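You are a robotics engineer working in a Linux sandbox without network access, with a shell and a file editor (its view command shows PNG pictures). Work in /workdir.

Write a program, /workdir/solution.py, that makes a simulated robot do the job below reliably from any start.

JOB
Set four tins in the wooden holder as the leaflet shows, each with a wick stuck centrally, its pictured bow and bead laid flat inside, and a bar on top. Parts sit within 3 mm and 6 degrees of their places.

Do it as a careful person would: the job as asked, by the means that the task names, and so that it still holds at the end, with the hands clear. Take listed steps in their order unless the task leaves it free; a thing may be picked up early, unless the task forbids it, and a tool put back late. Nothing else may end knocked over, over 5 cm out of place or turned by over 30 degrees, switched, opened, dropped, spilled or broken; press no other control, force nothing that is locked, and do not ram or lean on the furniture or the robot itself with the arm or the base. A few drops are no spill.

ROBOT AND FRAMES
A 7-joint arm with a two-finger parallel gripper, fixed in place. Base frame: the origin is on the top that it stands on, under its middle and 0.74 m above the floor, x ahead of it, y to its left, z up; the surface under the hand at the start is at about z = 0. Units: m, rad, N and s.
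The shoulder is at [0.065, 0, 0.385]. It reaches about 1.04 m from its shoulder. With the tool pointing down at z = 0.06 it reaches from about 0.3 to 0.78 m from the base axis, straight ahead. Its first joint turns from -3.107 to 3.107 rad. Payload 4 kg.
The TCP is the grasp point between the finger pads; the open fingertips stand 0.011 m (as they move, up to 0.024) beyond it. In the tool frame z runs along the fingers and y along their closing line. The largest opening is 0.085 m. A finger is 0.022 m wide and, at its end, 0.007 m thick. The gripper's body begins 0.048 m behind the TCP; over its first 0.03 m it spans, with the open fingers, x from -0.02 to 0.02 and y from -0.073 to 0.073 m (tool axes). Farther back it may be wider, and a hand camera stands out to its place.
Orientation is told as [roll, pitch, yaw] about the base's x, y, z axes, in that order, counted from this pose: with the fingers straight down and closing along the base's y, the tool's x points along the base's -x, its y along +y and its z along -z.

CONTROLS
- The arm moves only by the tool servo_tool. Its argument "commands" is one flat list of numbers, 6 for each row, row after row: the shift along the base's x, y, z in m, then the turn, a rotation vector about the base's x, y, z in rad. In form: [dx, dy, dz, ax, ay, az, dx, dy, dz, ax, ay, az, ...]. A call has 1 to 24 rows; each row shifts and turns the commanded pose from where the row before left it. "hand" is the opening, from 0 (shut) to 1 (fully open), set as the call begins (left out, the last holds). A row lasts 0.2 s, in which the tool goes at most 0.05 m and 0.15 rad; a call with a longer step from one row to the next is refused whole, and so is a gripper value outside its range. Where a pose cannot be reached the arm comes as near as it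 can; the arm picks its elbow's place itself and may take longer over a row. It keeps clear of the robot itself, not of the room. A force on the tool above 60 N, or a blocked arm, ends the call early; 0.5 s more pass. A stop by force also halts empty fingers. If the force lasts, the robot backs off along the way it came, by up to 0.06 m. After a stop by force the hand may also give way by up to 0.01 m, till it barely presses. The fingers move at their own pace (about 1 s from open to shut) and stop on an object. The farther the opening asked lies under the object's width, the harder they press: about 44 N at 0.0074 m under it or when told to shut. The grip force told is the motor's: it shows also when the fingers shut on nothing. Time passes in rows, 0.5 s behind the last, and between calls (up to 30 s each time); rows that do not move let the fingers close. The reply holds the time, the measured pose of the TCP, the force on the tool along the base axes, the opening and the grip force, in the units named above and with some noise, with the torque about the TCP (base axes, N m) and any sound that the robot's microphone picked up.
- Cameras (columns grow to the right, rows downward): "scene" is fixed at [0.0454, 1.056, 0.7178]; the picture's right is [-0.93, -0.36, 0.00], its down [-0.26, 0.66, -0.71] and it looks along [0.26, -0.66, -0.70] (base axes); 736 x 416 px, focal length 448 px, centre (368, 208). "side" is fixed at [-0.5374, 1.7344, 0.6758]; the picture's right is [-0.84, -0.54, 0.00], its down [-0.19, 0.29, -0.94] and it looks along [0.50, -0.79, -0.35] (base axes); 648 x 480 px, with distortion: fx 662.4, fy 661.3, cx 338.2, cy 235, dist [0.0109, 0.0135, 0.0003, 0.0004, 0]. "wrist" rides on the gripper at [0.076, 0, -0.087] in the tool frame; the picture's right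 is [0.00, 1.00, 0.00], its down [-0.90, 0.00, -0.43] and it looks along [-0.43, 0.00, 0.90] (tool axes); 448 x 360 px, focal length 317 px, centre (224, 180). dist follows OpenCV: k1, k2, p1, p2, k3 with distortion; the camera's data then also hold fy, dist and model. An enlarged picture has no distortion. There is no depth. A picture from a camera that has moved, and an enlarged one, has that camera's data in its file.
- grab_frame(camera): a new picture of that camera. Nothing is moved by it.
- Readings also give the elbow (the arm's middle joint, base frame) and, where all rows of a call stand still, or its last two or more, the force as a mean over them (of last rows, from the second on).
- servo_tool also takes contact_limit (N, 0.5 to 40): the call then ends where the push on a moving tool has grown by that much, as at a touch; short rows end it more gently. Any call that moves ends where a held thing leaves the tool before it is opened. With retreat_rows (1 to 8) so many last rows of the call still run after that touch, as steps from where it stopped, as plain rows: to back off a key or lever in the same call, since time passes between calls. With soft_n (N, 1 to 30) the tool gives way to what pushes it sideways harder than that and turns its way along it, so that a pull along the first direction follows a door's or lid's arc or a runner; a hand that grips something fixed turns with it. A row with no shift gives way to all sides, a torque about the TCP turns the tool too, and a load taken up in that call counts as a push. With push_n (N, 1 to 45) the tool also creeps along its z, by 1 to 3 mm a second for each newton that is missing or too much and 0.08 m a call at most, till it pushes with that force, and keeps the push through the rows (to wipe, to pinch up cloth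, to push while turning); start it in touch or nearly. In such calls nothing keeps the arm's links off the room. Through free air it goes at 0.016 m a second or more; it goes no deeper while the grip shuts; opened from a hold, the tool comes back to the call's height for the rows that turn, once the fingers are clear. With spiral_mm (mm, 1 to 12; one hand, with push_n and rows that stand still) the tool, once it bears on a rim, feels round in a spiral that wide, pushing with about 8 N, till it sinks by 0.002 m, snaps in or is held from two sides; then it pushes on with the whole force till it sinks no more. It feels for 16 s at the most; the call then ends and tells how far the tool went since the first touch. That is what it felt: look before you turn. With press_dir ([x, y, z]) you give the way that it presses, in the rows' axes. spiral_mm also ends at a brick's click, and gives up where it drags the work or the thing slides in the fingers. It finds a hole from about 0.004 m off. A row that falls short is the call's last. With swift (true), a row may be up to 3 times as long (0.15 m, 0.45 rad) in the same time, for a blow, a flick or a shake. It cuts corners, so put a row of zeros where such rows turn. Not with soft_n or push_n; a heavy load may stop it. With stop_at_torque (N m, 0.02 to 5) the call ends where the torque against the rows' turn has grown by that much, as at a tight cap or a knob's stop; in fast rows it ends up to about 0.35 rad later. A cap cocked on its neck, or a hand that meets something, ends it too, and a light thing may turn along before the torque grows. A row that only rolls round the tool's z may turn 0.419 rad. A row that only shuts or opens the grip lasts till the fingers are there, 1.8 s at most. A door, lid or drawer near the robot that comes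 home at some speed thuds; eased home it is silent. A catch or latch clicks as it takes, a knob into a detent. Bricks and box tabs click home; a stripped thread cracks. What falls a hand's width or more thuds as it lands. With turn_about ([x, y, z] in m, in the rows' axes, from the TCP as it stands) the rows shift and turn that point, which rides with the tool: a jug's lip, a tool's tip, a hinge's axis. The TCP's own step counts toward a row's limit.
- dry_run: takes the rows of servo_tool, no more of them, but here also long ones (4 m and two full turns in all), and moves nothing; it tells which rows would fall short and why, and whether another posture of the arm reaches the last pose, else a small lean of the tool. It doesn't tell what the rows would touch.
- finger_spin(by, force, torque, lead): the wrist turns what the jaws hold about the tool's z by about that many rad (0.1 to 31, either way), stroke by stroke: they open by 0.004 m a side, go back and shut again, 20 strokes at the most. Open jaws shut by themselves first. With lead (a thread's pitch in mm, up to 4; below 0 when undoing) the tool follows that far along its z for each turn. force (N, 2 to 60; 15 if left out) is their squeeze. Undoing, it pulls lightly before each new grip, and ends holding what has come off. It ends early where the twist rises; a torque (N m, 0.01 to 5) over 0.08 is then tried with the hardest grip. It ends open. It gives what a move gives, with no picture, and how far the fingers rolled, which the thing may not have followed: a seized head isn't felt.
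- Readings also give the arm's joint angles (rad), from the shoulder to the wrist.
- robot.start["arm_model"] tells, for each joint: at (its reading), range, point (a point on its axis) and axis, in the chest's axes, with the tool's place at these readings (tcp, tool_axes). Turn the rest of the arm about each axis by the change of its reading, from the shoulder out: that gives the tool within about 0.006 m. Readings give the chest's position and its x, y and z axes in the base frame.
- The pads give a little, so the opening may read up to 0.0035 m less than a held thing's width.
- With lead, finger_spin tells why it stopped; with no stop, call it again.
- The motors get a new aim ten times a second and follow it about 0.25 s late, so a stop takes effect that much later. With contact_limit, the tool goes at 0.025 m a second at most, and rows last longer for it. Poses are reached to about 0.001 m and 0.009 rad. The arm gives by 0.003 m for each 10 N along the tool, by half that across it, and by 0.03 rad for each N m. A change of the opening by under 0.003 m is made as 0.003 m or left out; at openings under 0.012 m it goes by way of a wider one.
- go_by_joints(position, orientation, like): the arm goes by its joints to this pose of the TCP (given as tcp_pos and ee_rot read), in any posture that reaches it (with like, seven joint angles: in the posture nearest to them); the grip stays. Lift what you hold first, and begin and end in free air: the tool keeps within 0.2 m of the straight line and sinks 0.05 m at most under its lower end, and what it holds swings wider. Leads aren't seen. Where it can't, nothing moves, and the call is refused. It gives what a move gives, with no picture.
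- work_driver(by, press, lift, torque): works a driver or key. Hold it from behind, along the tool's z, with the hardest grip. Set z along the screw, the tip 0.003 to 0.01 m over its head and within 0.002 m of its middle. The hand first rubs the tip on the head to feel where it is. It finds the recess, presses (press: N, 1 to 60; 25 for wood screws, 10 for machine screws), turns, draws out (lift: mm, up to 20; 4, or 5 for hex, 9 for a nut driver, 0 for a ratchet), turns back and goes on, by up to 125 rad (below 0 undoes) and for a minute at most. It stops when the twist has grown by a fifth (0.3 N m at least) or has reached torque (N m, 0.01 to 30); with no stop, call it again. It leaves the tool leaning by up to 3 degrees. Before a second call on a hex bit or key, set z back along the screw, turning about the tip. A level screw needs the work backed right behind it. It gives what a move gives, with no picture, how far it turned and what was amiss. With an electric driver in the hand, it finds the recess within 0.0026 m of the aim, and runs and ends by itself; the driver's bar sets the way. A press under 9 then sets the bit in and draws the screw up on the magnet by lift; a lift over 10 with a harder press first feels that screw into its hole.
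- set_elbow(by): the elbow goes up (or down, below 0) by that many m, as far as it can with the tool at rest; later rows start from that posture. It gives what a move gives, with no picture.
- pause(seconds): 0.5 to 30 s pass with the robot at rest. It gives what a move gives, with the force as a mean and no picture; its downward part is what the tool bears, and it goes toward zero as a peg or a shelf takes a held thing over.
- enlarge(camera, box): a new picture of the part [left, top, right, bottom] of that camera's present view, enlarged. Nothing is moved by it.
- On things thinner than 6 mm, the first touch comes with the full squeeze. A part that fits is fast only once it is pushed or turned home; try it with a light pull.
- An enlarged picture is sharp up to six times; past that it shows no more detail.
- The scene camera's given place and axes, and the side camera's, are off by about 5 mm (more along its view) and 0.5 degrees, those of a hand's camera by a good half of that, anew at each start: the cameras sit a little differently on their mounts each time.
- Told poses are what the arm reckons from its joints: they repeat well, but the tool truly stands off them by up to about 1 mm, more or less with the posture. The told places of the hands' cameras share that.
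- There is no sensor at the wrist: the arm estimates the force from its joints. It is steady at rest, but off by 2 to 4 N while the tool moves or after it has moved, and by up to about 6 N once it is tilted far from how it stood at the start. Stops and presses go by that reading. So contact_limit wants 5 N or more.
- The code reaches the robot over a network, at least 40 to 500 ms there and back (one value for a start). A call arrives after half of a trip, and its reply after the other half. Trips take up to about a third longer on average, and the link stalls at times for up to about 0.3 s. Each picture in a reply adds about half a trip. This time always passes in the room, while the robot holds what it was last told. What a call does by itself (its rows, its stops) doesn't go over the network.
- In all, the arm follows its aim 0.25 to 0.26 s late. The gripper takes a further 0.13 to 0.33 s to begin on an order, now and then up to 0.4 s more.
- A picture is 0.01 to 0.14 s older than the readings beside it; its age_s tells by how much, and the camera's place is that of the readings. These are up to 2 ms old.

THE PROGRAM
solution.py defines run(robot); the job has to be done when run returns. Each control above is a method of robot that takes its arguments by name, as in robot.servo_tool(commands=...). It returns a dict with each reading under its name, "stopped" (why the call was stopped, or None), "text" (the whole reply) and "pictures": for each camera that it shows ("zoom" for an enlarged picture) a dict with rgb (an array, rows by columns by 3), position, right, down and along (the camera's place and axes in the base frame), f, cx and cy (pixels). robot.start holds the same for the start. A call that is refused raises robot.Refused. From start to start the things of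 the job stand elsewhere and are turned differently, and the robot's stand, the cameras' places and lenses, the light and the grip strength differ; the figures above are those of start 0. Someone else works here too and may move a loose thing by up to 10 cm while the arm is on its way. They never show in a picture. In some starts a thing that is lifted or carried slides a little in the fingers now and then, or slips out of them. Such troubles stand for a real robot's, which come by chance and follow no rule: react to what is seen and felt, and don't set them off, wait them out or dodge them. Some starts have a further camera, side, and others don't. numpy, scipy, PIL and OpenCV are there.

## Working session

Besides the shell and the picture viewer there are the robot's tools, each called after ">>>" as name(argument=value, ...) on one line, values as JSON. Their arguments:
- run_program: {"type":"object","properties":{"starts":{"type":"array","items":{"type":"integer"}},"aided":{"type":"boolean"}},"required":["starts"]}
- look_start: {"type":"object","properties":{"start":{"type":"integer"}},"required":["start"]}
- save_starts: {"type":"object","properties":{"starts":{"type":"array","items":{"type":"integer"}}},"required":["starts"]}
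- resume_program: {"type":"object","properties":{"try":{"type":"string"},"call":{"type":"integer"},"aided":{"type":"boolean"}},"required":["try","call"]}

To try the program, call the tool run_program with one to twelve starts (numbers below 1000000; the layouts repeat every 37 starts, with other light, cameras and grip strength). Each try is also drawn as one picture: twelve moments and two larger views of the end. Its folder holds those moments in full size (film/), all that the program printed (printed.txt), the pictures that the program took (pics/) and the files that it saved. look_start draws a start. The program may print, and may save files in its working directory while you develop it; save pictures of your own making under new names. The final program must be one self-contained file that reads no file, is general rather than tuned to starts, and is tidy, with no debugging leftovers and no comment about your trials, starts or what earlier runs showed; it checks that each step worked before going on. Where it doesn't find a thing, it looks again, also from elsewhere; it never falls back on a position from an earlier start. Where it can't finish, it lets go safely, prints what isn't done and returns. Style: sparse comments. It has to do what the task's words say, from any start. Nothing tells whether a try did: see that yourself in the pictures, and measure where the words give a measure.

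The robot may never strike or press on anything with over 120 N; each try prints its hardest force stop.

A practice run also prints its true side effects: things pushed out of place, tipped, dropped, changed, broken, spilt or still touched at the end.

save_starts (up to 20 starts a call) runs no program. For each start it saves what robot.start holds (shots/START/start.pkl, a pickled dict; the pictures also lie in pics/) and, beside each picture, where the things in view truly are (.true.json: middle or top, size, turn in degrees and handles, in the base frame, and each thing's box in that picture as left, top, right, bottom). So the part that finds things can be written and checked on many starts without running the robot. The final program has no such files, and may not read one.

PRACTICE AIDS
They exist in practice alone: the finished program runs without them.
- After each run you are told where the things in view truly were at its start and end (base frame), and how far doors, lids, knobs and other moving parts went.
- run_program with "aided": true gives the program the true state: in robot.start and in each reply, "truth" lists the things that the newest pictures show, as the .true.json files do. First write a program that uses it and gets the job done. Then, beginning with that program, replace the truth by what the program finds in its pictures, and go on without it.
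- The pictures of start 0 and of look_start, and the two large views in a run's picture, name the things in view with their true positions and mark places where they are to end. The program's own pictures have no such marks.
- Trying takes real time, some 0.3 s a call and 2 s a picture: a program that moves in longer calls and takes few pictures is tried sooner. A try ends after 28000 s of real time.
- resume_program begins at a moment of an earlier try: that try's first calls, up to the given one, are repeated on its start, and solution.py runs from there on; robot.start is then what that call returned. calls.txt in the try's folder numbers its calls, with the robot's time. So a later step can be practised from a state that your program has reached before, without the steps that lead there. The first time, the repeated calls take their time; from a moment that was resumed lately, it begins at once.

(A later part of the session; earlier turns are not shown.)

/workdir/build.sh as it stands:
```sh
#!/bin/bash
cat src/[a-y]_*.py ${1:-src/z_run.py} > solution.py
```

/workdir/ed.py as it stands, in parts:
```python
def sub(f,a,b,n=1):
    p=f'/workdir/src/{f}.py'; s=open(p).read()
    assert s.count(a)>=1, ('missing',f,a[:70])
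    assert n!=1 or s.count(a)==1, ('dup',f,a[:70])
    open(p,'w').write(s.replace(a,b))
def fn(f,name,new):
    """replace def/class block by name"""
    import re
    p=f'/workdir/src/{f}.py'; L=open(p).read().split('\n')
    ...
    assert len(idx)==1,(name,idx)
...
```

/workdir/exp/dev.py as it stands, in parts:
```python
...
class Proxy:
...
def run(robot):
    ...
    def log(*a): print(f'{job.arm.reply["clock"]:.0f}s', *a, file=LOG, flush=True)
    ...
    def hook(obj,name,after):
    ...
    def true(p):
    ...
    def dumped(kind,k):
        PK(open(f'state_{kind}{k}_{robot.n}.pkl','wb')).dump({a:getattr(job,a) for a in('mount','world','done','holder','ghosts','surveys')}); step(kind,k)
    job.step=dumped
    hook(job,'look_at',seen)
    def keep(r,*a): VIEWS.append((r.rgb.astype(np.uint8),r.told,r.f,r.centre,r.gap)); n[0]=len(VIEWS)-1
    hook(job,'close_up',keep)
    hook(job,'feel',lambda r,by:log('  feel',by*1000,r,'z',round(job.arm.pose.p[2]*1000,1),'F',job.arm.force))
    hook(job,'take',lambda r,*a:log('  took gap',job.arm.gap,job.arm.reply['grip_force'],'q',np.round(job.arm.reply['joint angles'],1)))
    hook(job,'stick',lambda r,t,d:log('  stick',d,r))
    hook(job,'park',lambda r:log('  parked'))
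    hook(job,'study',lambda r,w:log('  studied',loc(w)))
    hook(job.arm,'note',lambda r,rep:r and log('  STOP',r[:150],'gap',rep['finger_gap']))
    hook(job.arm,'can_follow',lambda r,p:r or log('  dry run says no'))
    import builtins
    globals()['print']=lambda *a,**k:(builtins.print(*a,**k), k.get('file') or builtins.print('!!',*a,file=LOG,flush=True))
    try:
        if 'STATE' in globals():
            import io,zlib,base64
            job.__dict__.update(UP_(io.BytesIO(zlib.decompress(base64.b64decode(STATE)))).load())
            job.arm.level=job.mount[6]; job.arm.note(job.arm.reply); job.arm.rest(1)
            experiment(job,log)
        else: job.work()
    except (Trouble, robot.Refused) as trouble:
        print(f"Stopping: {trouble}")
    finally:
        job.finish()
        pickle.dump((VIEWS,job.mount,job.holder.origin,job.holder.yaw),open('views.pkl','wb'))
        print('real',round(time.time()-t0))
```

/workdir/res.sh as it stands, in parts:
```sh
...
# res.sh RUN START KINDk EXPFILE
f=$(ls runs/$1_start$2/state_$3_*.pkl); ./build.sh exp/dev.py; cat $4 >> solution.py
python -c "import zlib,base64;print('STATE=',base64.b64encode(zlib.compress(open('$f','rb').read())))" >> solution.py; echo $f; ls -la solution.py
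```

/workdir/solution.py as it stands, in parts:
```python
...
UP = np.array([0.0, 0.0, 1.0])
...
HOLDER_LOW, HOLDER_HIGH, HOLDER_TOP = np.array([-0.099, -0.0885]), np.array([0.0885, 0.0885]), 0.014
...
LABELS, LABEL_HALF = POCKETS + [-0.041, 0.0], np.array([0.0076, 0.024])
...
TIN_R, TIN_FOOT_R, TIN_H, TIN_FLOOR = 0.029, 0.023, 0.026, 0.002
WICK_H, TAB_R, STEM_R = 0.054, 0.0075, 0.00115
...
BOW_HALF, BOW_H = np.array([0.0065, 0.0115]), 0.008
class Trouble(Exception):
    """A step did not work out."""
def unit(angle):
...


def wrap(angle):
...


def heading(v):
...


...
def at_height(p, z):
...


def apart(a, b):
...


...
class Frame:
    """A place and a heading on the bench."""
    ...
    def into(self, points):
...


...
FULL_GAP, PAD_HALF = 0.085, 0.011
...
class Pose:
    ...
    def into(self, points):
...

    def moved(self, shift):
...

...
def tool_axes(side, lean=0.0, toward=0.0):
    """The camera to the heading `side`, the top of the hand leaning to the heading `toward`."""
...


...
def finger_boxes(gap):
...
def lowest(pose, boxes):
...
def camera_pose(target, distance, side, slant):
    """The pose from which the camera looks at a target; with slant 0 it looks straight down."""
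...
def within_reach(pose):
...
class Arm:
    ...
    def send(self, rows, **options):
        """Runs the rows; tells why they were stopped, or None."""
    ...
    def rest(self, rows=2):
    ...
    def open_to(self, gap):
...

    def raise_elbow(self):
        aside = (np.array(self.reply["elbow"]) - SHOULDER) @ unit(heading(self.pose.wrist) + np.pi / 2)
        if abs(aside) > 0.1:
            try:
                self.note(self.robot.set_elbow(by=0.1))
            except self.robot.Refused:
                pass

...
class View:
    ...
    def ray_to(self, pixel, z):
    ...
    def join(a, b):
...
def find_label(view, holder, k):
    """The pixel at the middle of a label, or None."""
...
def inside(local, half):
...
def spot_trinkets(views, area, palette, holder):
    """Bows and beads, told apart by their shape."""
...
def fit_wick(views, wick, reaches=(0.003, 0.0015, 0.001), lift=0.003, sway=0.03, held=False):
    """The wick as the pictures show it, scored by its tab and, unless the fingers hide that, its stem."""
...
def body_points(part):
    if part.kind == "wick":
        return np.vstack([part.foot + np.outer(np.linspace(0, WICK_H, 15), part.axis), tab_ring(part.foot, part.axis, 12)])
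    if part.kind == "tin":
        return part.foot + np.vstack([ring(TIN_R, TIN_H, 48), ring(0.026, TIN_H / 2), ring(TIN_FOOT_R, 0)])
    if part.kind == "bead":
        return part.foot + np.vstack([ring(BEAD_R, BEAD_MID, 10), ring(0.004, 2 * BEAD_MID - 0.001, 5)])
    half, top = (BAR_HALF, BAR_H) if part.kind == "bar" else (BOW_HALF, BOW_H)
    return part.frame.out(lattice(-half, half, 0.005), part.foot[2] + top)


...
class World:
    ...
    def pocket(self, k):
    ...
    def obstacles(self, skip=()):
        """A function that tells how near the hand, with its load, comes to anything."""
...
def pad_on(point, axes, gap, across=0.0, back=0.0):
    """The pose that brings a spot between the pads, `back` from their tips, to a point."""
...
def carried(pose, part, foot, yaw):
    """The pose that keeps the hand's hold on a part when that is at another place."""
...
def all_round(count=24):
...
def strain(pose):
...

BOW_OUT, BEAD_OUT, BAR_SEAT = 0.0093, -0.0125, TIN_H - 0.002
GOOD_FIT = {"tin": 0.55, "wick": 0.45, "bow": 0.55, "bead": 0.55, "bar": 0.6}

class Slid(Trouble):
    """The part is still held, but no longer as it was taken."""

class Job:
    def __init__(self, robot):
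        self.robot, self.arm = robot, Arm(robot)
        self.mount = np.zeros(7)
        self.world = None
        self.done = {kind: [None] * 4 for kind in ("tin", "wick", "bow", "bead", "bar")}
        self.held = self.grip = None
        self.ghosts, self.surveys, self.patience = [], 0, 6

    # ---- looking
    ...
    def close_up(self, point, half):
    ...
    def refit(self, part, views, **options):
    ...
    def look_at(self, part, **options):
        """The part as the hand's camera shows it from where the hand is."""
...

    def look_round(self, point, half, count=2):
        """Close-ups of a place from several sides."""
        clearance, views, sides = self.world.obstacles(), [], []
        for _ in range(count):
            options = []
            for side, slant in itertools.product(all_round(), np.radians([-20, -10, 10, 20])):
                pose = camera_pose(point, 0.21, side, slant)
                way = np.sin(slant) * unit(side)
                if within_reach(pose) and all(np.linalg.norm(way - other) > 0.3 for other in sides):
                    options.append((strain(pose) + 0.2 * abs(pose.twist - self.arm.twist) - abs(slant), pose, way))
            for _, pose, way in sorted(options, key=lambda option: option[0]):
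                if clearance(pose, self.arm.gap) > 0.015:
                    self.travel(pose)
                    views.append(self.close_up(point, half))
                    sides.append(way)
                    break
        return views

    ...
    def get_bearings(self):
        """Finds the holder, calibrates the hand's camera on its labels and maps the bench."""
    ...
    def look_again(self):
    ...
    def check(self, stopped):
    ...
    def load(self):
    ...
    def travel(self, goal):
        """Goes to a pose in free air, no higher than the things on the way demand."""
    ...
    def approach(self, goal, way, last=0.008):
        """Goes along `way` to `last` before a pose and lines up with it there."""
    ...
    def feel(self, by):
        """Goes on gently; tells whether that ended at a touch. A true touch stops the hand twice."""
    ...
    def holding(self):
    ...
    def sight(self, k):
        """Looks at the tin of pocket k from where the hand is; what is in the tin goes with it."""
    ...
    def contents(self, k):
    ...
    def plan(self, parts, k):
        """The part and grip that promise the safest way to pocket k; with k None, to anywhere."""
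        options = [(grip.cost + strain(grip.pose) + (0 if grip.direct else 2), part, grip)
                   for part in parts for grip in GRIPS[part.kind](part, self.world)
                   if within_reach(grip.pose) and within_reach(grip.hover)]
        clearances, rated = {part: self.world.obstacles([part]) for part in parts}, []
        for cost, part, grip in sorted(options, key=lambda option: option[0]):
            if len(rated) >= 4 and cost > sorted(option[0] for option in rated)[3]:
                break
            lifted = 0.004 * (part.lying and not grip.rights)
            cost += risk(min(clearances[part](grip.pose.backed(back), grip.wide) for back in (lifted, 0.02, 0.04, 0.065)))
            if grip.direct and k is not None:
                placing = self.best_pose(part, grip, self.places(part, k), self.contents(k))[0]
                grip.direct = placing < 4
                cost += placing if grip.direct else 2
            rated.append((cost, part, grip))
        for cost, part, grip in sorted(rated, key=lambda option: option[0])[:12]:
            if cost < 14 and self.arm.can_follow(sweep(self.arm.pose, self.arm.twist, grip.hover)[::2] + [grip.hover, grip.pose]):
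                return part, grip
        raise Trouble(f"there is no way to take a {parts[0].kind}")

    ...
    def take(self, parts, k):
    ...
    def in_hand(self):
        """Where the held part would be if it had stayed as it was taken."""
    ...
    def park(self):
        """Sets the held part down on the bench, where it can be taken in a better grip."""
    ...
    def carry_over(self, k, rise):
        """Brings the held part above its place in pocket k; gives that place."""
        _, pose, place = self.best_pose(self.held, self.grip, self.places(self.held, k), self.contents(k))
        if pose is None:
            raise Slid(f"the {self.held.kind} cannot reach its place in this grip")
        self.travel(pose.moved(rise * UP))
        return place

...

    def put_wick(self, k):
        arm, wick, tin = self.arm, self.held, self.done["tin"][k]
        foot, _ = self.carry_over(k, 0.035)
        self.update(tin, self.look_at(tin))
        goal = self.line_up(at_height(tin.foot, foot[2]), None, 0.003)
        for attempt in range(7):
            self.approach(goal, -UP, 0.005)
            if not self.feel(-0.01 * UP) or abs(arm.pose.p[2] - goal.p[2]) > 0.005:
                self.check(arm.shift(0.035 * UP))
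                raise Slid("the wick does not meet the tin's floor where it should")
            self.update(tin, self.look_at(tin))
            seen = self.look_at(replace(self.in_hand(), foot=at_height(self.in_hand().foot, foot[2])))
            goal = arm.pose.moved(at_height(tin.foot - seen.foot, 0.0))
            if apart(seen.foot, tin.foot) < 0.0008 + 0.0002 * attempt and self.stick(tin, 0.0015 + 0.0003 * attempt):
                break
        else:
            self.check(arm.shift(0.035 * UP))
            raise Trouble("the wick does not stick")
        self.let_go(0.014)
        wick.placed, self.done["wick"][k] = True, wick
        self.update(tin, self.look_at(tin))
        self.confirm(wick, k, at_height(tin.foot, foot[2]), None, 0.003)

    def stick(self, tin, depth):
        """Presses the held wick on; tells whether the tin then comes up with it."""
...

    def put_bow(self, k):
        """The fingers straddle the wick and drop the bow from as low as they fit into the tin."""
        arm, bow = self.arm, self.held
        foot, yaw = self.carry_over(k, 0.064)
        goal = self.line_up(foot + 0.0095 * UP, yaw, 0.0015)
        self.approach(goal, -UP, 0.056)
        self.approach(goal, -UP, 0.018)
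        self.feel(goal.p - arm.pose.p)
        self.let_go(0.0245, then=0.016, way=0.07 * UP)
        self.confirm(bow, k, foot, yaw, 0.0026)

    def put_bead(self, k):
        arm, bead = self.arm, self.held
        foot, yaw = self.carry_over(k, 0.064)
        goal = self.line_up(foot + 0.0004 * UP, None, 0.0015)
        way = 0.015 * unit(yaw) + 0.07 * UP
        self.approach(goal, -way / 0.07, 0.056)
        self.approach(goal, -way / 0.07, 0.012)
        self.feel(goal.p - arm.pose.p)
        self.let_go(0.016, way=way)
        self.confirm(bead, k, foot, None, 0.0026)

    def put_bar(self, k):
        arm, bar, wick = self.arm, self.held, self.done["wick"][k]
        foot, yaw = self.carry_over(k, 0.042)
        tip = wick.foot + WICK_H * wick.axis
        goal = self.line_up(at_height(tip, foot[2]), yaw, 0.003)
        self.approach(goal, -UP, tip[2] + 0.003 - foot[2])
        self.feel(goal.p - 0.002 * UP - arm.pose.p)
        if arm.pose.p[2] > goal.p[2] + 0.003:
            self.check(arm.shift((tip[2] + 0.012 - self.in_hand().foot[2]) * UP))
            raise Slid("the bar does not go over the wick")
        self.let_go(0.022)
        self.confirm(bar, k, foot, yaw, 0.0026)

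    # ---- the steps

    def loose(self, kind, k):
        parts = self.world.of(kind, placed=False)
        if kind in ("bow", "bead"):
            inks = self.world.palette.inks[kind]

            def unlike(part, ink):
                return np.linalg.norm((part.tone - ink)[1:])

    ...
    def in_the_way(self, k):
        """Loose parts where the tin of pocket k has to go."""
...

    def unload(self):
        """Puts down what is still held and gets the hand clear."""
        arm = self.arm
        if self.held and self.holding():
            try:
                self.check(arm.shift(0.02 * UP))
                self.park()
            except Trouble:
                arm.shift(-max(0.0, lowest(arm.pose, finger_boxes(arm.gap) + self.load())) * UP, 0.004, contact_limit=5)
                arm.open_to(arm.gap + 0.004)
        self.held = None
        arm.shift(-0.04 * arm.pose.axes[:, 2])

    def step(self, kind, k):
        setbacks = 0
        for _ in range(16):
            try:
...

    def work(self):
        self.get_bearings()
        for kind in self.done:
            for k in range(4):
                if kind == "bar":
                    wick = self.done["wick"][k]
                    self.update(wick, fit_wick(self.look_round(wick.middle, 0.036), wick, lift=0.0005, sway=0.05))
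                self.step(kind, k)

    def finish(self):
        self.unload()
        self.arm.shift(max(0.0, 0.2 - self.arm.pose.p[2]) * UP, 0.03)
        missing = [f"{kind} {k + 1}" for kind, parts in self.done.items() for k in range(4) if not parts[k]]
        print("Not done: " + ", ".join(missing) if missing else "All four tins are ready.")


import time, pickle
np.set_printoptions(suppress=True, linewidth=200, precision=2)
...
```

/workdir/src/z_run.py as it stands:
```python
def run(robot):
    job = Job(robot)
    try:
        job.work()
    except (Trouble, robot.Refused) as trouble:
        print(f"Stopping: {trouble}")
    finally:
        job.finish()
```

```bash
cd /workdir && cp -r src src_031 && python - <<'E'
from ed import *
sub('b_hand','''    def raise_elbow(self):''','''    def creep(self, goal):
        """Brings the TCP over its goal, at the height it has, in steps that ease it through the joints' friction."""
        for _ in range(14):
            miss = at_height(goal.p - self.pose.p, 0.0)
            size, spin = np.linalg.norm(miss), Rotation.from_matrix(goal.axes @ self.pose.axes.T).as_rotvec()[2]
            if size < 0.00018 and abs(spin) < 0.008:
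                break
            step = miss * np.clip(size / 2, min(size, 0.00018), 0.001) / max(size, 1e-9)
            stopped = self.send([[*step, 0.0, 0.0, np.clip(spin / 2, -0.05, 0.05)]])
            if stopped:
                return stopped
        return None

    def raise_elbow(self):''')
sub('g_job','''BOW_OUT, BEAD_OUT, BAR_SEAT = 0.0093, -0.0125, TIN_H - 0.002
''','''# The places along the holder's x, from the middle of a pocket. A bow lies flat only when it is clear of the
# wick's tab, so the wick and the bow each give way by a part of what is allowed.
PLACE = {"tin": 0.0, "wick": 0.0, "bow": 0.00935, "bead": -0.0126, "bar": 0.0}
WICK_OUT, BOW_DROP, BOW_OUTMOST, BOW_CLEAR, BEAD_CLEAR = -0.0016, 0.01, 0.01165, 0.01285, 0.012
BAR_SEAT = TIN_H - 0.002
''')
sub('g_job','''        self.held = self.grip = None
''','''        self.play = np.zeros((4, 3))  # how far each tin stands off the middle of its pocket
        self.held = self.grip = None
''')
fn('g_job','look_round','''
    def go_look(self, point, slants, unlike=()):
        """Takes the camera to the handiest place over a point; gives the level part of its line of sight."""
        clearance, options = self.world.obstacles(), []
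        for (rank, slant), side in itertools.product(enumerate(np.radians(slants)), all_round()):
            pose, way = camera_pose(point, 0.205, side, slant), np.sin(slant) * unit(side)
            if within_reach(pose) and all(np.linalg.norm(way - other) > 0.3 for other in unlike):
                options.append((strain(pose) + 0.15 * abs(pose.twist - self.arm.twist) + 0.2 * rank, pose, way))
        for _, pose, way in sorted(options, key=lambda option: option[0]):
            if clearance(pose, self.arm.gap) > 0.012:
                self.travel(pose)
                return way
        raise Trouble("there is no place to look from")

    def look_round(self, point, half):
        """Close-ups of a place from two sides."""
        views, ways = [], []
        for _ in range(2):
            ways.append(self.go_look(point, (-20, 20, -10, 10, -30), ways))
            views.append(self.close_up(point, half))
        return views

    def inspect(self, k):
        """Looks straight down at pocket k and measures what is in it against its label."""
        holder, label = self.world.holder, self.world.holder.out(LABELS[k], HOLDER_TOP)
        self.arm.open_to(FULL_GAP)
        self.go_look(self.world.pocket(k), (0, -8, 8))
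        view = self.close_up(label, 0.036)
        pixel = find_label(view, holder, k)
        if pixel is None:
            raise Trouble("a label is not where it was")
        off = view.ray_to(pixel, HOLDER_TOP) - label
        tin, bar = self.done["tin"][k], self.done["bar"][k]
        view = self.close_up(tin.middle, 0.05 if bar else 0.034)
        for part in [tin, bar] if bar else self.contents(k):
            seen = self.measure(replace(part, foot=part.foot + off), view)
            if seen.score < GOOD_FIT[part.kind]:
                raise Gone(part)
            shift = at_height(seen.foot - off - part.foot, 0.0)
            for rider in self.contents(k) if part is tin else [part]:
                rider.foot = rider.foot + shift
            part.yaw, part.score = seen.yaw, seen.score
        self.play[k] = tin.foot - self.world.pocket(k)

    def measure(self, part, view):
        """A part in a tin, from above; a bow or a bead is searched for all over the tin."""
        if part.kind == "wick":
            return fit_wick([view], part, (0.002, 0.001, 0.0007), lift=0.0001, sway=0.001, held=True)
        seen = self.refit(part, [view])
        if seen.score < GOOD_FIT[part.kind] and part.kind in ("bow", "bead"):
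            for spot in spot_trinkets([view], (Frame(part.foot), 0.045), self.world.palette, self.world.holder):
                other = self.refit(replace(part, foot=at_height(spot.foot, part.foot[2]), yaw=spot.yaw), [view])
                seen = max(seen, other, key=lambda fit: fit.score)
        return seen
''')
sub('g_job','''class Job:
''','''class Gone(Trouble):
    """A part that was put in its place is not to be seen there."""

    def __init__(self, part):
        super().__init__(f"the {part.kind} is not in its place")
        self.part = part


class Job:
''')
fn('g_job','places','''
    def aim(self, kind, k):
        """Where a part is to go in pocket k: halfway between what the pocket and what the tin ask for."""
        if kind == "tin":
            return self.world.pocket(k)
        tin = self.done["tin"][k]
        frame, floor = Frame(tin.foot - self.play[k] / 2, self.world.holder.yaw), tin.foot[2] + TIN_FLOOR
        if kind == "wick":
            return frame.out([WICK_OUT, 0], floor)
        x, y = frame.into(self.done["wick"][k].foot)
        if kind == "bar":
            return frame.out([x / 2, y / 2], tin.foot[2] + BAR_SEAT)
        out = min(x + BOW_CLEAR, BOW_OUTMOST) if kind == "bow" else min(x - BEAD_CLEAR, PLACE["bead"])
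        return frame.out([out, y / 2], floor)

    def places(self, part, grip, k):
        """How the part may end in pocket k, as (foot, yaw)."""
        yaws = {"tin": all_round(), "bow": [0.0], "bar": [np.pi / 2, -np.pi / 2],
                "wick": part.yaw - heading(grip.pose.axes[:, 0]) + np.array([np.pi / 2, -np.pi / 2]),
                "bead": [part.yaw - heading(grip.pose.axes[:, 2])]}[part.kind]
        return [(self.aim(part.kind, k), self.world.holder.yaw + yaw) for yaw in yaws]
''')
sub('g_job','''        if part.kind == "bead":
            part = replace(part, yaw=heading(grip.pose.axes[:, 2]))
''','')
sub('g_job','self.places(part, k), self.contents(k))[0]','self.places(part, grip, k), self.contents(k))[0]')
sub('g_job','self.places(self.held, k)','self.places(self.held, self.grip, k)')
fn('g_job','line_up','''
    def line_up(self, foot, yaw=None):
        """Looks at the held part; gives the pose that brings it to its place."""
        expected = self.in_hand()
        seen = self.look_at(expected)
        if not self.holding():
            raise Trouble(f"the {seen.kind} slipped out")
        slack = 0.002 if seen.kind in ("bow", "bead") else 0.004
        if seen.score < 0.8 * GOOD_FIT[seen.kind] or apart(seen.foot, expected.foot) > slack:
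            raise Slid(f"the {seen.kind} has slid in the fingers")
        return carried(self.arm.pose, replace(seen, foot=at_height(seen.foot, expected.foot[2])), foot,
                       seen.yaw if yaw is None else yaw)
''')
fn('g_job','let_go','''
    def release(self, by):
        """Opens the fingers by so much, and by more if they stay on the part."""
        arm, before = self.arm, self.arm.gap
        self.held = None
        for extra in (0.0, 0.0015, 0.003):
            arm.open_to(before + by + extra)
            arm.rest(1)
            if arm.gap > min(before + 0.002, FULL_GAP - 0.001):
                break

    def let_go(self, by=None):
        self.release(by or self.grip.wide - self.grip.width)
        self.check(self.arm.shift(-0.065 * self.arm.pose.axes[:, 2], 0.012))
''')
for n in ('put_tin','put_wick','put_bow','put_bead','put_bar'): fn('g_job',n,'')
fn('g_job','confirm','''
    def touch_down(self, k, slack):
        """Sets the held part on the tin's floor until it is seen to stand in its place there."""
        arm, part = self.arm, self.held
        self.sight(k)
        goal = self.line_up(self.aim(part.kind, k))
        self.approach(goal, -UP, arm.pose.p[2] - goal.p[2] - 0.004)
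        for attempt in range(5):
            self.approach(goal, -UP, 0.002 if attempt else 0.003)
            self.check(arm.creep(goal))
            if not self.feel(-0.008 * UP) or abs(arm.pose.p[2] - goal.p[2]) > (0.005 if part.kind == "wick" else 0.0025):
                raise Slid(f"the {part.kind} does not meet the tin's floor where it should")
            self.sight(k)
            aim = self.aim(part.kind, k)
            seen = self.look_at(replace(self.in_hand(), foot=at_height(self.in_hand().foot, aim[2])))
            if seen.score < 0.8 * GOOD_FIT[part.kind]:
                raise Slid(f"the {part.kind} has slid in the fingers")
            part_off = Frame(aim, self.world.holder.yaw).into(seen.foot)
            if inside(part_off, np.multiply(slack, 1 + attempt / 3)):
                break
            goal = arm.pose.moved(at_height(aim - seen.foot, 0.0))
        return at_height(seen.foot, aim[2])

    def put_tin(self, k):
        arm = self.arm
        foot, _ = self.carry_over(k, 0.02)
        goal = self.line_up(foot)
        self.approach(goal, -UP, 0.011)
        self.check(arm.creep(goal))
        self.feel(goal.p - 0.002 * UP - arm.pose.p)
        if arm.pose.p[2] > goal.p[2] + 0.003:
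            raise Slid("the tin does not go into its pocket")
        self.let_go(0.01)
        return foot, 0.0

    def put_wick(self, k):
        self.carry_over(k, 0.035)
        for attempt in range(4):
            foot = self.touch_down(k, (0.0004, 0.0008))
            if self.stick(self.done["tin"][k], 0.0015 + 0.0004 * attempt):
                self.let_go(0.012)
                return foot, 0.0
        raise Slid("the wick does not stick")
''')
sub('g_job','''    # ---- the steps
''','''    def put_bow(self, k):
        """The fingers straddle the wick and drop the bow from as low as they fit into the tin."""
        arm = self.arm
        _, yaw = self.carry_over(k, 0.064)
        tin = self.sight(k)
        foot = Frame(tin.foot, yaw).out([BOW_DROP, 0], tin.foot[2] + TIN_FLOOR)
        goal = self.line_up(foot + 0.0095 * UP, yaw)
        self.approach(goal, -UP, 0.056)
        self.approach(goal, -UP, 0.018)
        if self.feel(goal.p - arm.pose.p) and arm.pose.p[2] > goal.p[2] + 0.004:
            raise Slid("the bow does not go into the tin")
        for _ in range(3):
            self.release(0.003)
            arm.open_to(0.016)
            if arm.gap < 0.019:
                break
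        self.check(arm.shift(0.065 * UP, 0.012))
        return foot, yaw

    def put_bead(self, k):
        self.carry_over(k, 0.064)
        foot = self.touch_down(k, (0.0005, 0.001))
        self.release(0.003)
        self.check(self.arm.shift(0.012 * UP, 0.003))
        self.check(self.arm.shift(0.058 * UP, 0.012))
        return foot, 0.0

    def put_bar(self, k):
        arm, wick = self.arm, self.done["wick"][k]
        foot, yaw = self.carry_over(k, 0.042)
        self.sight(k)
        foot, tip = self.aim("bar", k), wick.foot + WICK_H * wick.axis
        over = self.line_up(tip, yaw)
        self.approach(over, -UP, 0.003)
        self.check(arm.creep(over))
        if self.feel(-0.016 * UP):
            self.check(arm.shift(0.02 * UP))
            raise Slid("the bar does not go over the wick")
        goal = over.moved(foot - tip)
        self.approach(goal, -UP, 0.005)
        self.feel(goal.p - 0.002 * UP - arm.pose.p)
        if arm.pose.p[2] > goal.p[2] + 0.003:
            raise Slid("the bar does not sit down on the tin")
        self.let_go(0.008)
        return foot, yaw

    # ---- checking and correcting

    def twist_off(self, part):
        """How far a part is turned from its place."""
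        yaw = part.yaw - self.world.holder.yaw
        return {"bow": wrap(yaw), "bar": wrap(2 * yaw - np.pi) / 2}.get(part.kind, 0.0)

    def misfit(self, part, k):
        """The share of what is allowed that a part is off its place, by the pocket or by the tin."""
        place = self.done["tin"][k].foot + PLACE[part.kind] * unit(self.world.holder.yaw)
        off = max(apart(part.foot, place), apart(part.foot, place - self.play[k]))
        return max(np.hypot(off, 0.0013 * (part.kind == "bow")) / 0.003, abs(self.twist_off(part)) / np.radians(6))

    def bow_lies_well(self, k):
        bow, wick = self.done["bow"][k], self.done["wick"][k]
        clear = apart(bow.foot, wick.foot) > min(BOW_CLEAR, apart(self.aim("bow", k), wick.foot)) - 0.00025
        return clear and self.misfit(bow, k) < 0.92 and abs(self.twist_off(bow)) < np.radians(3)

    def drag(self, k):
        """Presses the fingertips on the bow, astride the wick, and draws it toward its place."""
        arm, bow, wick = self.arm, self.done["bow"][k], self.done["wick"][k]
        shift = at_height(self.aim("bow", k) - bow.foot, 0.0)
        shift *= min(1.0, 0.004 / np.linalg.norm(shift))
        spin = np.clip(-self.twist_off(bow), -0.25, 0.25)
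        along = heading(bow.foot + shift / 2 - wick.foot) - spin / 2
        spot = bow.foot + 0.0055 * unit(along) + (BOW_H - 0.0002) * UP
        poses = [pad_on(spot, tool_axes(along + flip), 0.0105, edge) for flip, edge in ((0, PAD_HALF), (np.pi, -PAD_HALF))]
        start = min(poses, key=lambda pose: strain(pose) + 0.05 * abs(pose.twist - arm.twist) + 9 * (not within_reach(pose)))
        arm.open_to(0.0105)
        self.travel(start.moved(0.056 * UP))
        self.approach(start, -UP, 0.004)
        if self.feel(-0.008 * UP):
            self.check(arm.shift(-0.0009 * UP))
            self.check(arm.creep(carried(arm.pose, bow, bow.foot + shift, bow.yaw + spin)))
            bow.foot, bow.yaw = bow.foot + shift, bow.yaw + spin
        self.check(arm.shift(0.003 * UP, 0.001))
        self.check(arm.shift(0.055 * UP, 0.012))

    def confirm(self, k):
        """Measures what is in pocket k, and draws the bow into its place."""
        self.inspect(k)
        for _ in range(8):
            if not self.done["bow"][k] or self.done["bar"][k] or self.bow_lies_well(k):
                break
            self.drag(k)
            self.inspect(k)

    # ---- the steps
''')
fn('g_job','step','''
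    def put(self, kind, k):
        """Fetches a part for pocket k; tells whether it went there, or only to where it is handier."""
        blocking = self.in_the_way(k) if kind == "tin" else []
        parts = blocking or self.loose(kind, k)
        if not parts:
            raise Trouble(f"no {kind} was found")
        if kind == "bar":
            wick = self.done["wick"][k]
            wick.axis = fit_wick(self.look_round(wick.middle, 0.036), wick, lift=0.0005, sway=0.05).axis
        self.take(parts, None if blocking else k)
        part = self.held
        if blocking or not self.grip.direct:
            self.park()
            return False
        part.foot, part.yaw = getattr(self, "put_" + kind)(k)
        part.axis, part.placed, self.done[kind][k] = UP.copy(), True, part
        return True

    def step(self, kind, k):
        setbacks = 0
        for _ in range(20):
            try:
                if self.done[kind][k] or self.put(kind, k):
                    self.confirm(k)
                    return
            except Trouble as trouble:
                print(f"{kind} {k + 1}: {trouble}")
                setbacks += 1
                if setbacks == self.patience:
                    break
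                if isinstance(trouble, Gone):
                    trouble.part.placed, self.done[trouble.part.kind][k] = False, None
                if not self.unload():
                    self.look_again()
        raise Trouble(f"{kind} {k + 1} could not be put in")
''')
fn('g_job','unload','''
    def unload(self):
        """Puts down what is still held and gets the hand clear; tells whether a part was set down in good order."""
        arm = self.arm
        if self.held and self.holding():
            try:
                self.check(arm.shift(0.02 * UP))
                self.park()
                return True
            except Trouble:
                arm.shift(-max(0.0, lowest(arm.pose, finger_boxes(arm.gap) + self.load())) * UP, 0.004, contact_limit=5)
                arm.open_to(arm.gap + 0.004)
        self.held = None
        arm.shift(0.04 * UP)
        return False
''')
fn('g_job','work','''
    def work(self):
        for kind, k in itertools.product(self.done, range(4)):
            if not self.done[kind][k]:
                self.step(kind, k)
''')
fn('g_job','finish','''
    def finish(self):
        self.unload()
        self.arm.shift(max(0.0, 0.2 - self.arm.pose.p[2]) * UP, 0.03)
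        undone = [f"{kind} {k + 1}" for kind, parts in self.done.items() for k, part in enumerate(parts)
                  if not part or self.misfit(part, k) > 1]
        print("Not done: " + ", ".join(undone) if undone else "All four tins are ready.")
''')
sub('z_run','        job.work()','        job.get_bearings()\n        job.work()')
s=open('exp/dev.py').read()
s=s.replace("        else: job.work()","        else: job.get_bearings(); job.work()").replace("'ghosts','surveys')","'ghosts','surveys','play')")
s=s.replace("    hook(job,'park',","""    def insp(r,k):
        f=Frame(job.world.pocket(k),job.holder.yaw)
        log('INSPECT #%d'%n[0],k,*[f"| {p.kind} {f.into(p.foot)*1000} {np.degrees(job.twist_off(p)):.1f} m{job.misfit(p,k):.2f} s{p.score:.2f}"+(' t'+true(p).split()[-1] if true(p) else '') for p in job.contents(k)])
    hook(job,'inspect',insp)
    hook(job,'park',""")
open('exp/dev.py','w').write(s)
open('lg','w').write('''#!/bin/bash
grep -v '^    ' runs/$1_start$2/log.txt | sed "s,STOP stopped in row.*as much as was asked.*gap,touch gap,; s,direct ,D,; s,rights ,R," | grep -v ' touch gap' | tr -s " " | cut -c1-${3:-210}
''')
E
./build.sh exp/dev.py && python -c "import solution" && python -m pyflakes solution.py 2>/dev/null | head
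```

```text
(no output)
```

>>> run_program(starts=[0,2], aided=true)

```text
start 0: the program ran to its end; ended at 910 s after 706 calls; force stops 0; side effects: none; picture: runs/032_start0/film.png
truly, at the start (base frame, m): unwicked tin middle [0.212, 0.672, 0.013], turned -129.0 degrees; tabbed wick middle [0.19, 0.301, 0.027], turned -136.0 degrees; puffy black bow middle [0.251, 0.247, 0.008], turned -80.0 degrees; large yellow bead middle [0.209, 0.201, 0.011], turned -90.0 degrees; wick bar middle [0.468, 0.701, 0.006], turned 145.0 degrees; unwicked tin middle [0.073, 0.474, 0.013], turned 24.0 degrees; tabbed wick middle [0.37, 0.261, 0.027], turned 70.0 degrees; puffy red bow middle [0.167, 0.247, 0.008], turned -105.0 degrees; large green bead middle [0.293, 0.201, 0.011], turned -90.0 degrees; wick bar middle [0.348, 0.554, 0.006], turned -97.0 degrees; unwicked tin middle [0.39, 0.443, 0.013], turned 142.0 degrees; tabbed wick middle [0.391, 0.089, 0.027], turned -164.0 degrees; puffy blue bow middle [0.293, 0.247, 0.008], turned -90.0 degrees; large pink bead middle [0.167, 0.201, 0.011], turned -90.0 degrees; wick bar middle [0.25, 0.568, 0.006], turned 98.0 degrees; unwicked tin middle [0.072, 0.671, 0.013], turned -63.0 degrees
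truly, at the end (base frame, m): unwicked tin middle [0.282, 0.357, 0.019], turned -144.0 degrees; tabbed wick middle [0.281, 0.357, 0.035], turned -113.0 degrees; puffy black bow middle [0.251, 0.247, 0.008], turned -80.0 degrees; large yellow bead middle [0.209, 0.201, 0.011], turned -90.0 degrees; wick bar middle [0.468, 0.701, 0.006], turned 145.0 degrees; unwicked tin middle [0.282, 0.443, 0.019], turned -6.0 degrees; tabbed wick middle [0.28, 0.443, 0.035], turned 115.0 degrees; puffy red bow middle [0.167, 0.247, 0.008], turned -105.0 degrees; large green bead middle [0.293, 0.201, 0.011], turned -90.0 degrees; wick bar middle [0.348, 0.554, 0.006], turned -97.0 degrees; unwicked tin middle [0.189, 0.357, 0.019], turned 158.0 degrees; tabbed wick middle [0.188, 0.443, 0.035], turned -89.0 degrees; puffy blue bow middle [0.245, 0.364, 0.022], turned -123.0 degrees; large pink bead middle [0.167, 0.201, 0.011], turned -90.0 degrees; wick bar middle [0.25, 0.568, 0.006], turned 98.0 degrees; unwicked tin middle [0.189, 0.443, 0.019], turned -78.0 degrees
bow 1: the arm did not reach its pose
bow 1: no bow was found
bow 1: no bow was found
Stopping: bow 1 could not be put in
Not done: bow 1, bow 2, bow 3, bow 4, bead 1, bead 2, bead 3, bead 4, bar 1, bar 2, bar 3, bar 4
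real 403

start 2: the program ran to its end; ended at 759 s after 541 calls; force stops 0; side effects: none; picture: runs/032_start2/film.png
truly, at the start (base frame, m): unwicked tin middle [0.422, 0.375, 0.013], turned 77.0 degrees; tabbed wick middle [0.578, -0.079, 0.027], turned 75.0 degrees; puffy black bow middle [0.423, -0.003, 0.008], turned -125.0 degrees; large yellow bead middle [0.361, -0.006, 0.011], turned -135.0 degrees; wick bar middle [0.72, 0.2, 0.006], turned -70.0 degrees; unwicked tin middle [0.398, 0.268, 0.013], turned -130.0 degrees; tabbed wick middle [0.399, -0.202, 0.027], turned 80.0 degrees; puffy red bow middle [0.364, 0.056, 0.008], turned -150.0 degrees; large green bead middle [0.42, -0.065, 0.011], turned -135.0 degrees; wick bar middle [0.757, 0.31, 0.006], turned -50.0 degrees; unwicked tin middle [0.333, 0.181, 0.013], turned 45.0 degrees; tabbed wick middle [0.311, -0.115, 0.027], turned 52.0 degrees; puffy blue bow middle [0.453, -0.033, 0.008], turned -135.0 degrees; large pink bead middle [0.331, 0.024, 0.011], turned -135.0 degrees; wick bar middle [0.502, 0.302, 0.006], turned 0.0 degrees; unwicked tin middle [0.677, 0.081, 0.013], turned -135.0 degrees
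truly, at the end (base frame, m): unwicked tin middle [0.519, 0.178, 0.019], turned 47.0 degrees; tabbed wick middle [0.522, 0.054, 0.035], turned 110.0 degrees; puffy black bow middle [0.423, -0.003, 0.008], turned -125.0 degrees; large yellow bead middle [0.361, -0.006, 0.011], turned -135.0 degrees; wick bar middle [0.72, 0.2, 0.006], turned -70.0 degrees; unwicked tin middle [0.522, 0.053, 0.019], turned -176.0 degrees; tabbed wick middle [0.518, 0.18, 0.035], turned 155.0 degrees; puffy red bow middle [0.364, 0.056, 0.008], turned -150.0 degrees; large green bead middle [0.42, -0.065, 0.011], turned -135.0 degrees; wick bar middle [0.757, 0.31, 0.006], turned -50.0 degrees; unwicked tin middle [0.583, 0.114, 0.019], turned 30.0 degrees; tabbed wick middle [0.45, -0.238, 0.029], turned 41.0 degrees; puffy blue bow middle [0.453, -0.033, 0.008], turned -135.0 degrees; large pink bead middle [0.331, 0.024, 0.011], turned -135.0 degrees; wick bar middle [0.502, 0.302, 0.006], turned 0.0 degrees; unwicked tin middle [0.448, -0.239, 0.013], turned 160.0 degrees
wick 4: the wick does not meet the tin's floor where it should
wick 4: a tin is not where it was
wick 4: a tin is not where it was
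Stopping: wick 4 could not be put in
Not done: wick 4, bow 1, bow 2, bow 3, bow 4, bead 1, bead 2, bead 3, bead 4, bar 1, bar 2, bar 3, bar 4
real 323
```

```bash
cd /workdir && ./lg 032 0 | tail -n +3 | cut -c1-170; cat runs/032_start0/log.txt | tail -32
```

```text
138s STOCK 82 
138s PLAN 0 tin [-163.55 270.8 0. ] yaw -0.0 sc 0.95 cost 0.0 DTrue RFalse lean [ 0. -0. 0.] twist 0.02 w 0.072
159s look #0 tin [-163.71 271.7 0. ] yaw -0.0 sc 1.00 d [-0.16 0.9 ] 0.0 TRUE [-163.69 270.54 13. ] yaw 27 tilt 0
168s feel [ 0.07 -0.64 -20.35] False z 33.0 F [-0.1 0.2 -0.9]
179s took gap 0.0576 12.7 q [ 1.4 1.2 -0.3 0.8 0.3 1.1 -0.1]
183s look #1 tin [-46.2 43.59 25.5 ] yaw -15.3 sc 1.00 d [-0.34 0.6 ] 0.0 TRUE [-46.79 42.49 39. ] yaw 12 tilt 0
195s feel [ -0.09 0.01 -13.1 ] False z 40.3 F [-2.3 -0.3 3. ]
204s INSPECT #3 0 | tin [-0.2 -0.06] 0.0 m0.07 s1.00 t0
204s PLAN 1 tin [-161.79 73.72 0. ] yaw -0.0 sc 0.94 cost 0.0 DTrue RFalse lean [ 0. -0. 0.] twist 0.03 w 0.072
210s look #4 tin [-162.63 74.85 0. ] yaw -0.0 sc 1.00 d [-0.84 1.13] 0.0 TRUE [-162.78 73.54 13. ] yaw 114 tilt 0
219s feel [ -1.05 0.21 -19.65] False z 33.9 F [-2.3 0.9 -0.6]
229s took gap 0.0569 11.7 q [ 1.4 0.9 -0.2 1.8 0.3 0.5 -0.2]
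232s look #5 tin [46.47 43.41 26.5 ] yaw -29.9 sc 1.00 d [0.19 0.23] 0.0 TRUE [46.21 42.44 40. ] yaw 84 tilt 0
254s feel [ 0.23 0.09 -12.6 ] False z 40.3 F [ 1.2 -0.3 2.3]
264s INSPECT #7 1 | tin [-0.14 -0.29] 0.0 m0.11 s1.00 t0
264s PLAN 2 tin [-23.91 271.93 0. ] yaw -0.0 sc 0.83 cost 0.0 DTrue RFalse lean [ 0. -0. 0.] twist -0.04 w 0.072
270s look #8 tin [-23.36 272.13 0. ] yaw -0.0 sc 1.00 d [0.55 0.2 ] 0.0 TRUE [-23.69 271.48 13. ] yaw -39 tilt 0
276s feel [ 0.43 0.06 -20.25] False z 34.0 F [-2. 1.9 -0.9]
286s took gap 0.0572 9.4 q [ 1.3 1.3 -0.1 0.7 0.1 1.2 -0.1]
289s look #9 tin [ 46.16 -42.29 26.8 ] yaw -15.0 sc 1.00 d [0.27 0.02] 0.0 TRUE [ 45.17 -42.56 40. ] yaw -54 tilt 0
309s feel [ 0.04 -0.91 -13.1 ] False z 38.7 F [2.1 0.1 5.6]
318s INSPECT #11 2 | tin [-0.08 -0.07] 0.0 m0.03 s1.00 t0
318s PLAN 3 tin [154.79 43.2 0. ] yaw -0.0 sc 0.93 cost 0.0 DTrue RFalse lean [ 0. -0. 0.] twist 0.12 w 0.072
324s look #12 tin [154.73 43.24 0. ] yaw -0.0 sc 1.00 d [-0.06 0.04] 0.0 TRUE [154.21 42.39 13. ] yaw -128 tilt 0
329s feel [ 0.42 -0.15 -20.15] False z 33.7 F [-0.2 0.7 -2.6]
335s took gap 0.0576 12.8 q [ 0.9 1. -0.1 1.5 0.1 0.7 0. ]
339s look #13 tin [-45.78 -43. 25.5 ] yaw 15.2 sc 0.97 d [0.25 0.34] 0.0 TRUE [-45.83 -43.51 39. ] yaw -113 tilt 0
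354s feel [ -0.02 0.1 -12.9 ] True z 40.0 F [-1.7 -0.6 0.6]
366s INSPECT #15 3 | tin [ 0.23 -0.32] 0.0 m0.13 s1.00 t0
366s PLAN 0 wick [ 154.99 -310.97 -0.43] yaw -0.0 ax [-0. 0. 1.] sc 0.92 cost 0.0 DTrue RFalse lean [ 0. -0. 0.] twist -0.0 w 0.018
378s look #16 wick [ 154.93 -311.36 -0.43] yaw -0.0 ax [-0. -0. 1.] sc 0.94 d [-0.06 -0.39] 0.0 TRUE [ 155.04 -311.61 27. ] yaw -74 tilt 0
383s feel [ 0.12 -0.01 -25.94] False z 55.5 F [-0.4 0.3 -1.4]
390s took gap 0.0023 37.6 q [ 0.5 0.7 0.3 2.2 2.5 -0.3 -2.5]
394s look #17 tin [-46.44 43.54 6. ] yaw -0.0 sc 1.00 d [-0.24 0.59] 0.0 TRUE [-46.79 42.49 19. ] yaw 11 tilt 0
394s look #18 wick [-47.95 43.34 42.58] yaw 75.3 ax [ 0. -0. 1.] sc 0.96 d [-0.43 0.85] 0.0 TRUE [-47.79 42.49 71. ] yaw 1 tilt 0
402s feel [-0. -0. -8.] True z 63.5 F [-0.5 0.6 0.4]
402s look #19 tin [-46.18 43.48 6. ] yaw -0.0 sc 1.00 d [ 0.26 -0.05] 0.0 TRUE [-46.79 42.49 19. ] yaw 11 tilt 0
402s look #20 wick [-47.92 43.01 8. ] yaw 75.4 ax [0. 0. 1.] sc 0.85 d [-0.35 0.69] 0.0 TRUE [-47.79 42.49 35. ] yaw 1 tilt 0
412s stick 0.0015 True
425s INSPECT #23 0 | tin [-0.16 0.04] 0.0 m0.06 s1.00 t0 | wick [-1.74 -0.18] 0.0 m0.58 s1.00 t0
425s PLAN 1 wick [ 134.13 -138.79 -1.29] yaw -0.0 ax [-0. -0. 1.] sc 0.90 cost 0.0 DTrue RFalse lean [ 0. -0. 0.] twist 0.08 w 0.018
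432s look #24 wick [ 133.83 -139.65 -1.27] yaw -0.0 ax [0. 0. 1.] sc 0.97 d [-0.3 -0.86] 0.0 TRUE [ 134.12 -139.6 27. ] yaw 160 tilt 0
439s feel [ -0.38 -0.05 -25.8 ] False z 55.0 F [-1.2 2.5 -0.4]
445s took gap 0.0023 37.5 q [ 1. 0.8 0.4 2. 2.5 -0.5 -2.5]
448s look #25 tin [45.8 43.31 6. ] yaw -0.0 sc 1.00 d [-0.06 0.59] 0.0 TRUE [45.21 42.44 19. ] yaw 84 tilt 0
448s look #26 wick [44.12 44.25 42.84] yaw 45.1 ax [ 0. -0. 1.] sc 0.96 d [0.11 0.69] 0.0 TRUE [44.21 43.44 71. ] yaw -154 tilt 0
473s feel [-0. -0. -8.] True z 63.4 F [-0.1 0.5 -0.5]
473s look #27 tin [45.91 43.15 6. ] yaw -0.0 sc 1.00 d [ 0.11 -0.16] 0.0 TRUE [46.21 42.44 19. ] yaw 84 tilt 0
473s look #28 wick [43.93 43.5 8. ] yaw 45.1 ax [ 0. -0. 1.] sc 0.86 d [-0.38 0.24] 0.0 TRUE [44.21 43.44 35. ] yaw -154 tilt 0
493s feel [-0. -0. -8.] True z 63.3 F [-0.8 0.8 0.5]
493s look #29 tin [46.44 43.19 6. ] yaw -0.0 sc 1.00 d [0.53 0.04] 0.0 TRUE [46.21 42.44 19. ] yaw 84 tilt 0
493s look #30 wick [44.65 42.8 7.99] yaw 45.1 ax [0. 0. 1.] sc 0.88 d [-0.26 -0.07] 0.0 TRUE [45.21 43.44 35. ] yaw -155 tilt 0
503s stick 0.0015 True
514s INSPECT #33 1 | tin [ 0.38 -0.44] 0.0 m0.20 s1.00 t0 | wick [-1.16 0.25] 0.0 m0.56 s1.00 t0
514s PLAN 2 wick [-45.77 -99.35 -0.32] yaw -0.0 ax [-0. 0. 1.] sc 0.97 cost 0.0 DTrue RFalse lean [ 0. -0. 0.] twist -0.12 w 0.018
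521s look #34 wick [-46.04 -99.64 -0.31] yaw -0.0 ax [-0. 0. 1.] sc 0.96 d [-0.27 -0.29] 0.0 TRUE [-45.86 -99.51 27. ] yaw -46 tilt 0
526s feel [ -0.2 -0.18 -25.73] False z 55.3 F [-0.1 0.9 3.6]
534s took gap 0.0023 38.0 q [ 1.4 0.7 0.3 2.3 2.4 -0.3 -2.6]
536s look #35 tin [ 45.79 -42.61 6. ] yaw -0.0 sc 1.00 d [-0.14 0.46] 0.0 TRUE [ 45.17 -43.56 19. ] yaw -54 tilt 0
536s look #36 wick [ 45.58 -41.48 43.29] yaw 30.2 ax [-0. -0. 1.] sc 0.96 d [-0.03 0.9 ] 0.0 TRUE [ 45.17 -42.56 71. ] yaw -24 tilt 0
562s feel [-0. -0. -8.] True z 64.8 F [-0.6 2. 2.2]
562s look #37 tin [ 45.66 -42.45 6. ] yaw -0.0 sc 0.99 d [-0.12 0.16] 0.0 TRUE [ 45.17 -43.56 19. ] yaw -54 tilt 0
562s look #38 wick [ 43.99 -42.4 8. ] yaw 30.1 ax [-0. -0. 1.] sc 0.87 d [-0.12 0.88] 0.0 TRUE [ 44.17 -43.56 35. ] yaw -23 tilt 0
572s stick 0.0015 True
584s INSPECT #41 2 | tin [-0.25 -0. ] 0.0 m0.08 s1.00 t0 | wick [-1.64 -0.02] 0.0 m0.55 s1.00 t0
584s PLAN 3 wick [ 14.2 -237.24 -0.37] yaw -0.0 ax [-0. 0. 1.] sc 0.87 cost 0.33 DFalse RFalse lean [-7. 7. 0.] twist 0.06 w 0.018
591s look #42 wick [ 14.07 -237.45 -0.36] yaw -0.0 ax [0. 0.01 1. ] sc 0.73 d [-0.13 -0.21] 0.0 TRUE [ 44.17 -43.56 35. ] yaw -23 tilt 0
596s feel [ -2.81 -3.47 -25.5 ] False z 55.3 F [-0.1 -0.4 0.2]
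602s took gap 0.0023 38.2 q [ 1. 0.7 0.4 2.3 2.5 -0.4 -2.4]
611s feel [ 0.06 0.17 -10.04] False z 56.2 F [0.2 1.6 0.8]
615s parked
615s PLAN 3 wick [160. -80. 0.] yaw 30.0 ax [0. 0. 1.] sc 0.73 cost 0.0 DTrue RFalse lean [ 0. -0. 0.] twist 0.02 w 0.018
621s look #43 wick [160.62 -79.37 0.01] yaw 30.0 ax [0. 0. 1.] sc 0.97 d [0.62 0.63] 0.0 TRUE [ 44.17 -43.56 35. ] yaw -23 tilt 0
630s feel [ 0.67 -0.16 -25.91] False z 56.1 F [-2.3 3.2 -0.7]
637s took gap 0.0023 37.1 q [ 1.1 0.8 0.5 1.8 2.5 -0.6 -2.6]
640s look #44 tin [-46.03 -42.85 6. ] yaw -0.0 sc 1.00 d [-0.25 0.47] 0.0 TRUE [-45.83 -43.51 19. ] yaw -112 tilt 0
640s look #45 wick [-45.98 -42.44 42.71] yaw 74.8 ax [0. 0. 1.] sc 0.96 d [0.73 1. ] 0.0 TRUE [-47.79 42.49 35. ] yaw 1 tilt 0
655s feel [-0. -0. -8.] True z 64.5 F [-2.9 0.6 1.4]
655s look #46 tin [-45.91 -43. 6. ] yaw -0.0 sc 1.00 d [ 0.12 -0.15] 0.0 TRUE [-45.83 -43.51 19. ] yaw -112 tilt 0
655s look #47 wick [-47.73 -43.18 8. ] yaw 74.8 ax [0. 0. 1.] sc 0.87 d [0.59 0.16] 0.0 TRUE [-47.79 42.49 35. ] yaw 1 tilt 0
665s stick 0.0015 True
676s INSPECT #50 3 | tin [-0.49 -0.21] 0.0 m0.18 s1.00 t0 | wick [-2.31 -0.2 ] 0.0 m0.77 s1.00 t0
676s PLAN 0 bow [ 57.1 -153.13 4. ] yaw 0.2 sc 0.85 cost 0.0 DTrue RFalse lean [ 0. -0. 0.] twist -0.83 w 0.032
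686s look #51 bow [ 57.01 -153.47 4. ] yaw -0.1 sc 0.92 d [-0.09 -0.34] -0.3 TRUE [ 57.12 -153.56 8. ] yaw -0 tilt 0
694s feel [ 1.09 -0.2 -13.86] False z 30.1 F [-1.2 0.9 -1. ]
701s took gap 0.0229 16.1 q [ 1.2 0.8 0.5 2.3 1.9 -0.4 -2.8]
!! bow 1: the arm did not reach its pose
812s STOCK 356 
!! bow 1: no bow was found
898s STOCK 401 
!! bow 1: no bow was found
!! Stopping: bow 1 could not be put in
!! Not done: bow 1, bow 2, bow 3, bow 4, bead 1, bead 2, bead 3, bead 4, bar 1, bar 2, bar 3, bar 4
!! real 403
676s PLAN 0 bow [  57.1  -153.13    4.  ] yaw 0.2 sc 0.85 cost 0.0 direct True rights False lean [ 0. -0.  0.] twist -0.83 w 0.032
686s   look #51 bow [  57.01 -153.47    4.  ] yaw -0.1 sc 0.92 d [-0.09 -0.34] -0.3 TRUE [  57.12 -153.56    8.  ] yaw -0 tilt 0
694s   feel [  1.09  -0.2  -13.86] False z 30.1 F [-1.2  0.9 -1. ]
701s   took gap 0.0229 16.1 q [ 1.2  0.8  0.5  2.3  1.9 -0.4 -2.8]
!! bow 1: the arm did not reach its pose
712s   STOP stopped in row 12: the force on the tool changed by as much as was asked; the commanded pose now lies on the row's line, as far along as the tool got gap 0.0229
812s STOCK 356 
    bar [231.6  300.61   0.  ] yaw 144.9 sc 0.97 
    bar [112.08 153.59   0.  ] yaw 83.0 sc 0.89 
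    bar [35.77 98.65  0.  ] yaw 4.3 sc 0.88 
    bar [ 14.39 167.57   0.  ] yaw 98.0 sc 0.74 
    bead [ -69.02 -198.97    4.  ] yaw -104.0 sc 0.89 
    bow [ -69.1  -153.08    4.  ] yaw -14.8 sc 0.85 
    bow [ -27.09 -152.92    4.  ] yaw 20.1 sc 0.85 
    bead [  57.04 -198.96    4.  ] yaw -162.3 sc 0.84 
    bow [  14.93 -153.26    4.  ] yaw 9.8 sc 0.84 
    bead [  14.96 -199.02    4.  ] yaw -90.8 sc 0.84 
    bead [ -26.97 -199.01    4.  ] yaw -126.8 sc 0.82
!! bow 1: no bow was found
898s STOCK 401 
    bar [ 13.69 167.54   0.  ] yaw 97.9 sc 0.96 
    bar [35.14 98.72  0.  ] yaw 4.4 sc 0.85 
    bead [ -69.2  -199.05    4.  ] yaw -82.9 sc 0.88 
    bow [ -69.41 -153.18    4.  ] yaw -14.8 sc 0.86 
    bow [ -27.07 -153.05    4.  ] yaw 20.3 sc 0.84 
    bead [  56.96 -198.95    4.  ] yaw -83.7 sc 0.83 
    bead [  14.96 -198.94    4.  ] yaw 90.0 sc 0.83 
    bead [ -26.93 -198.93    4.  ] yaw -63.6 sc 0.77
!! bow 1: no bow was found
!! Stopping: bow 1 could not be put in
!! Not done: bow 1, bow 2, bow 3, bow 4, bead 1, bead 2, bead 3, bead 4, bar 1, bar 2, bar 3, bar 4
!! real 403
```

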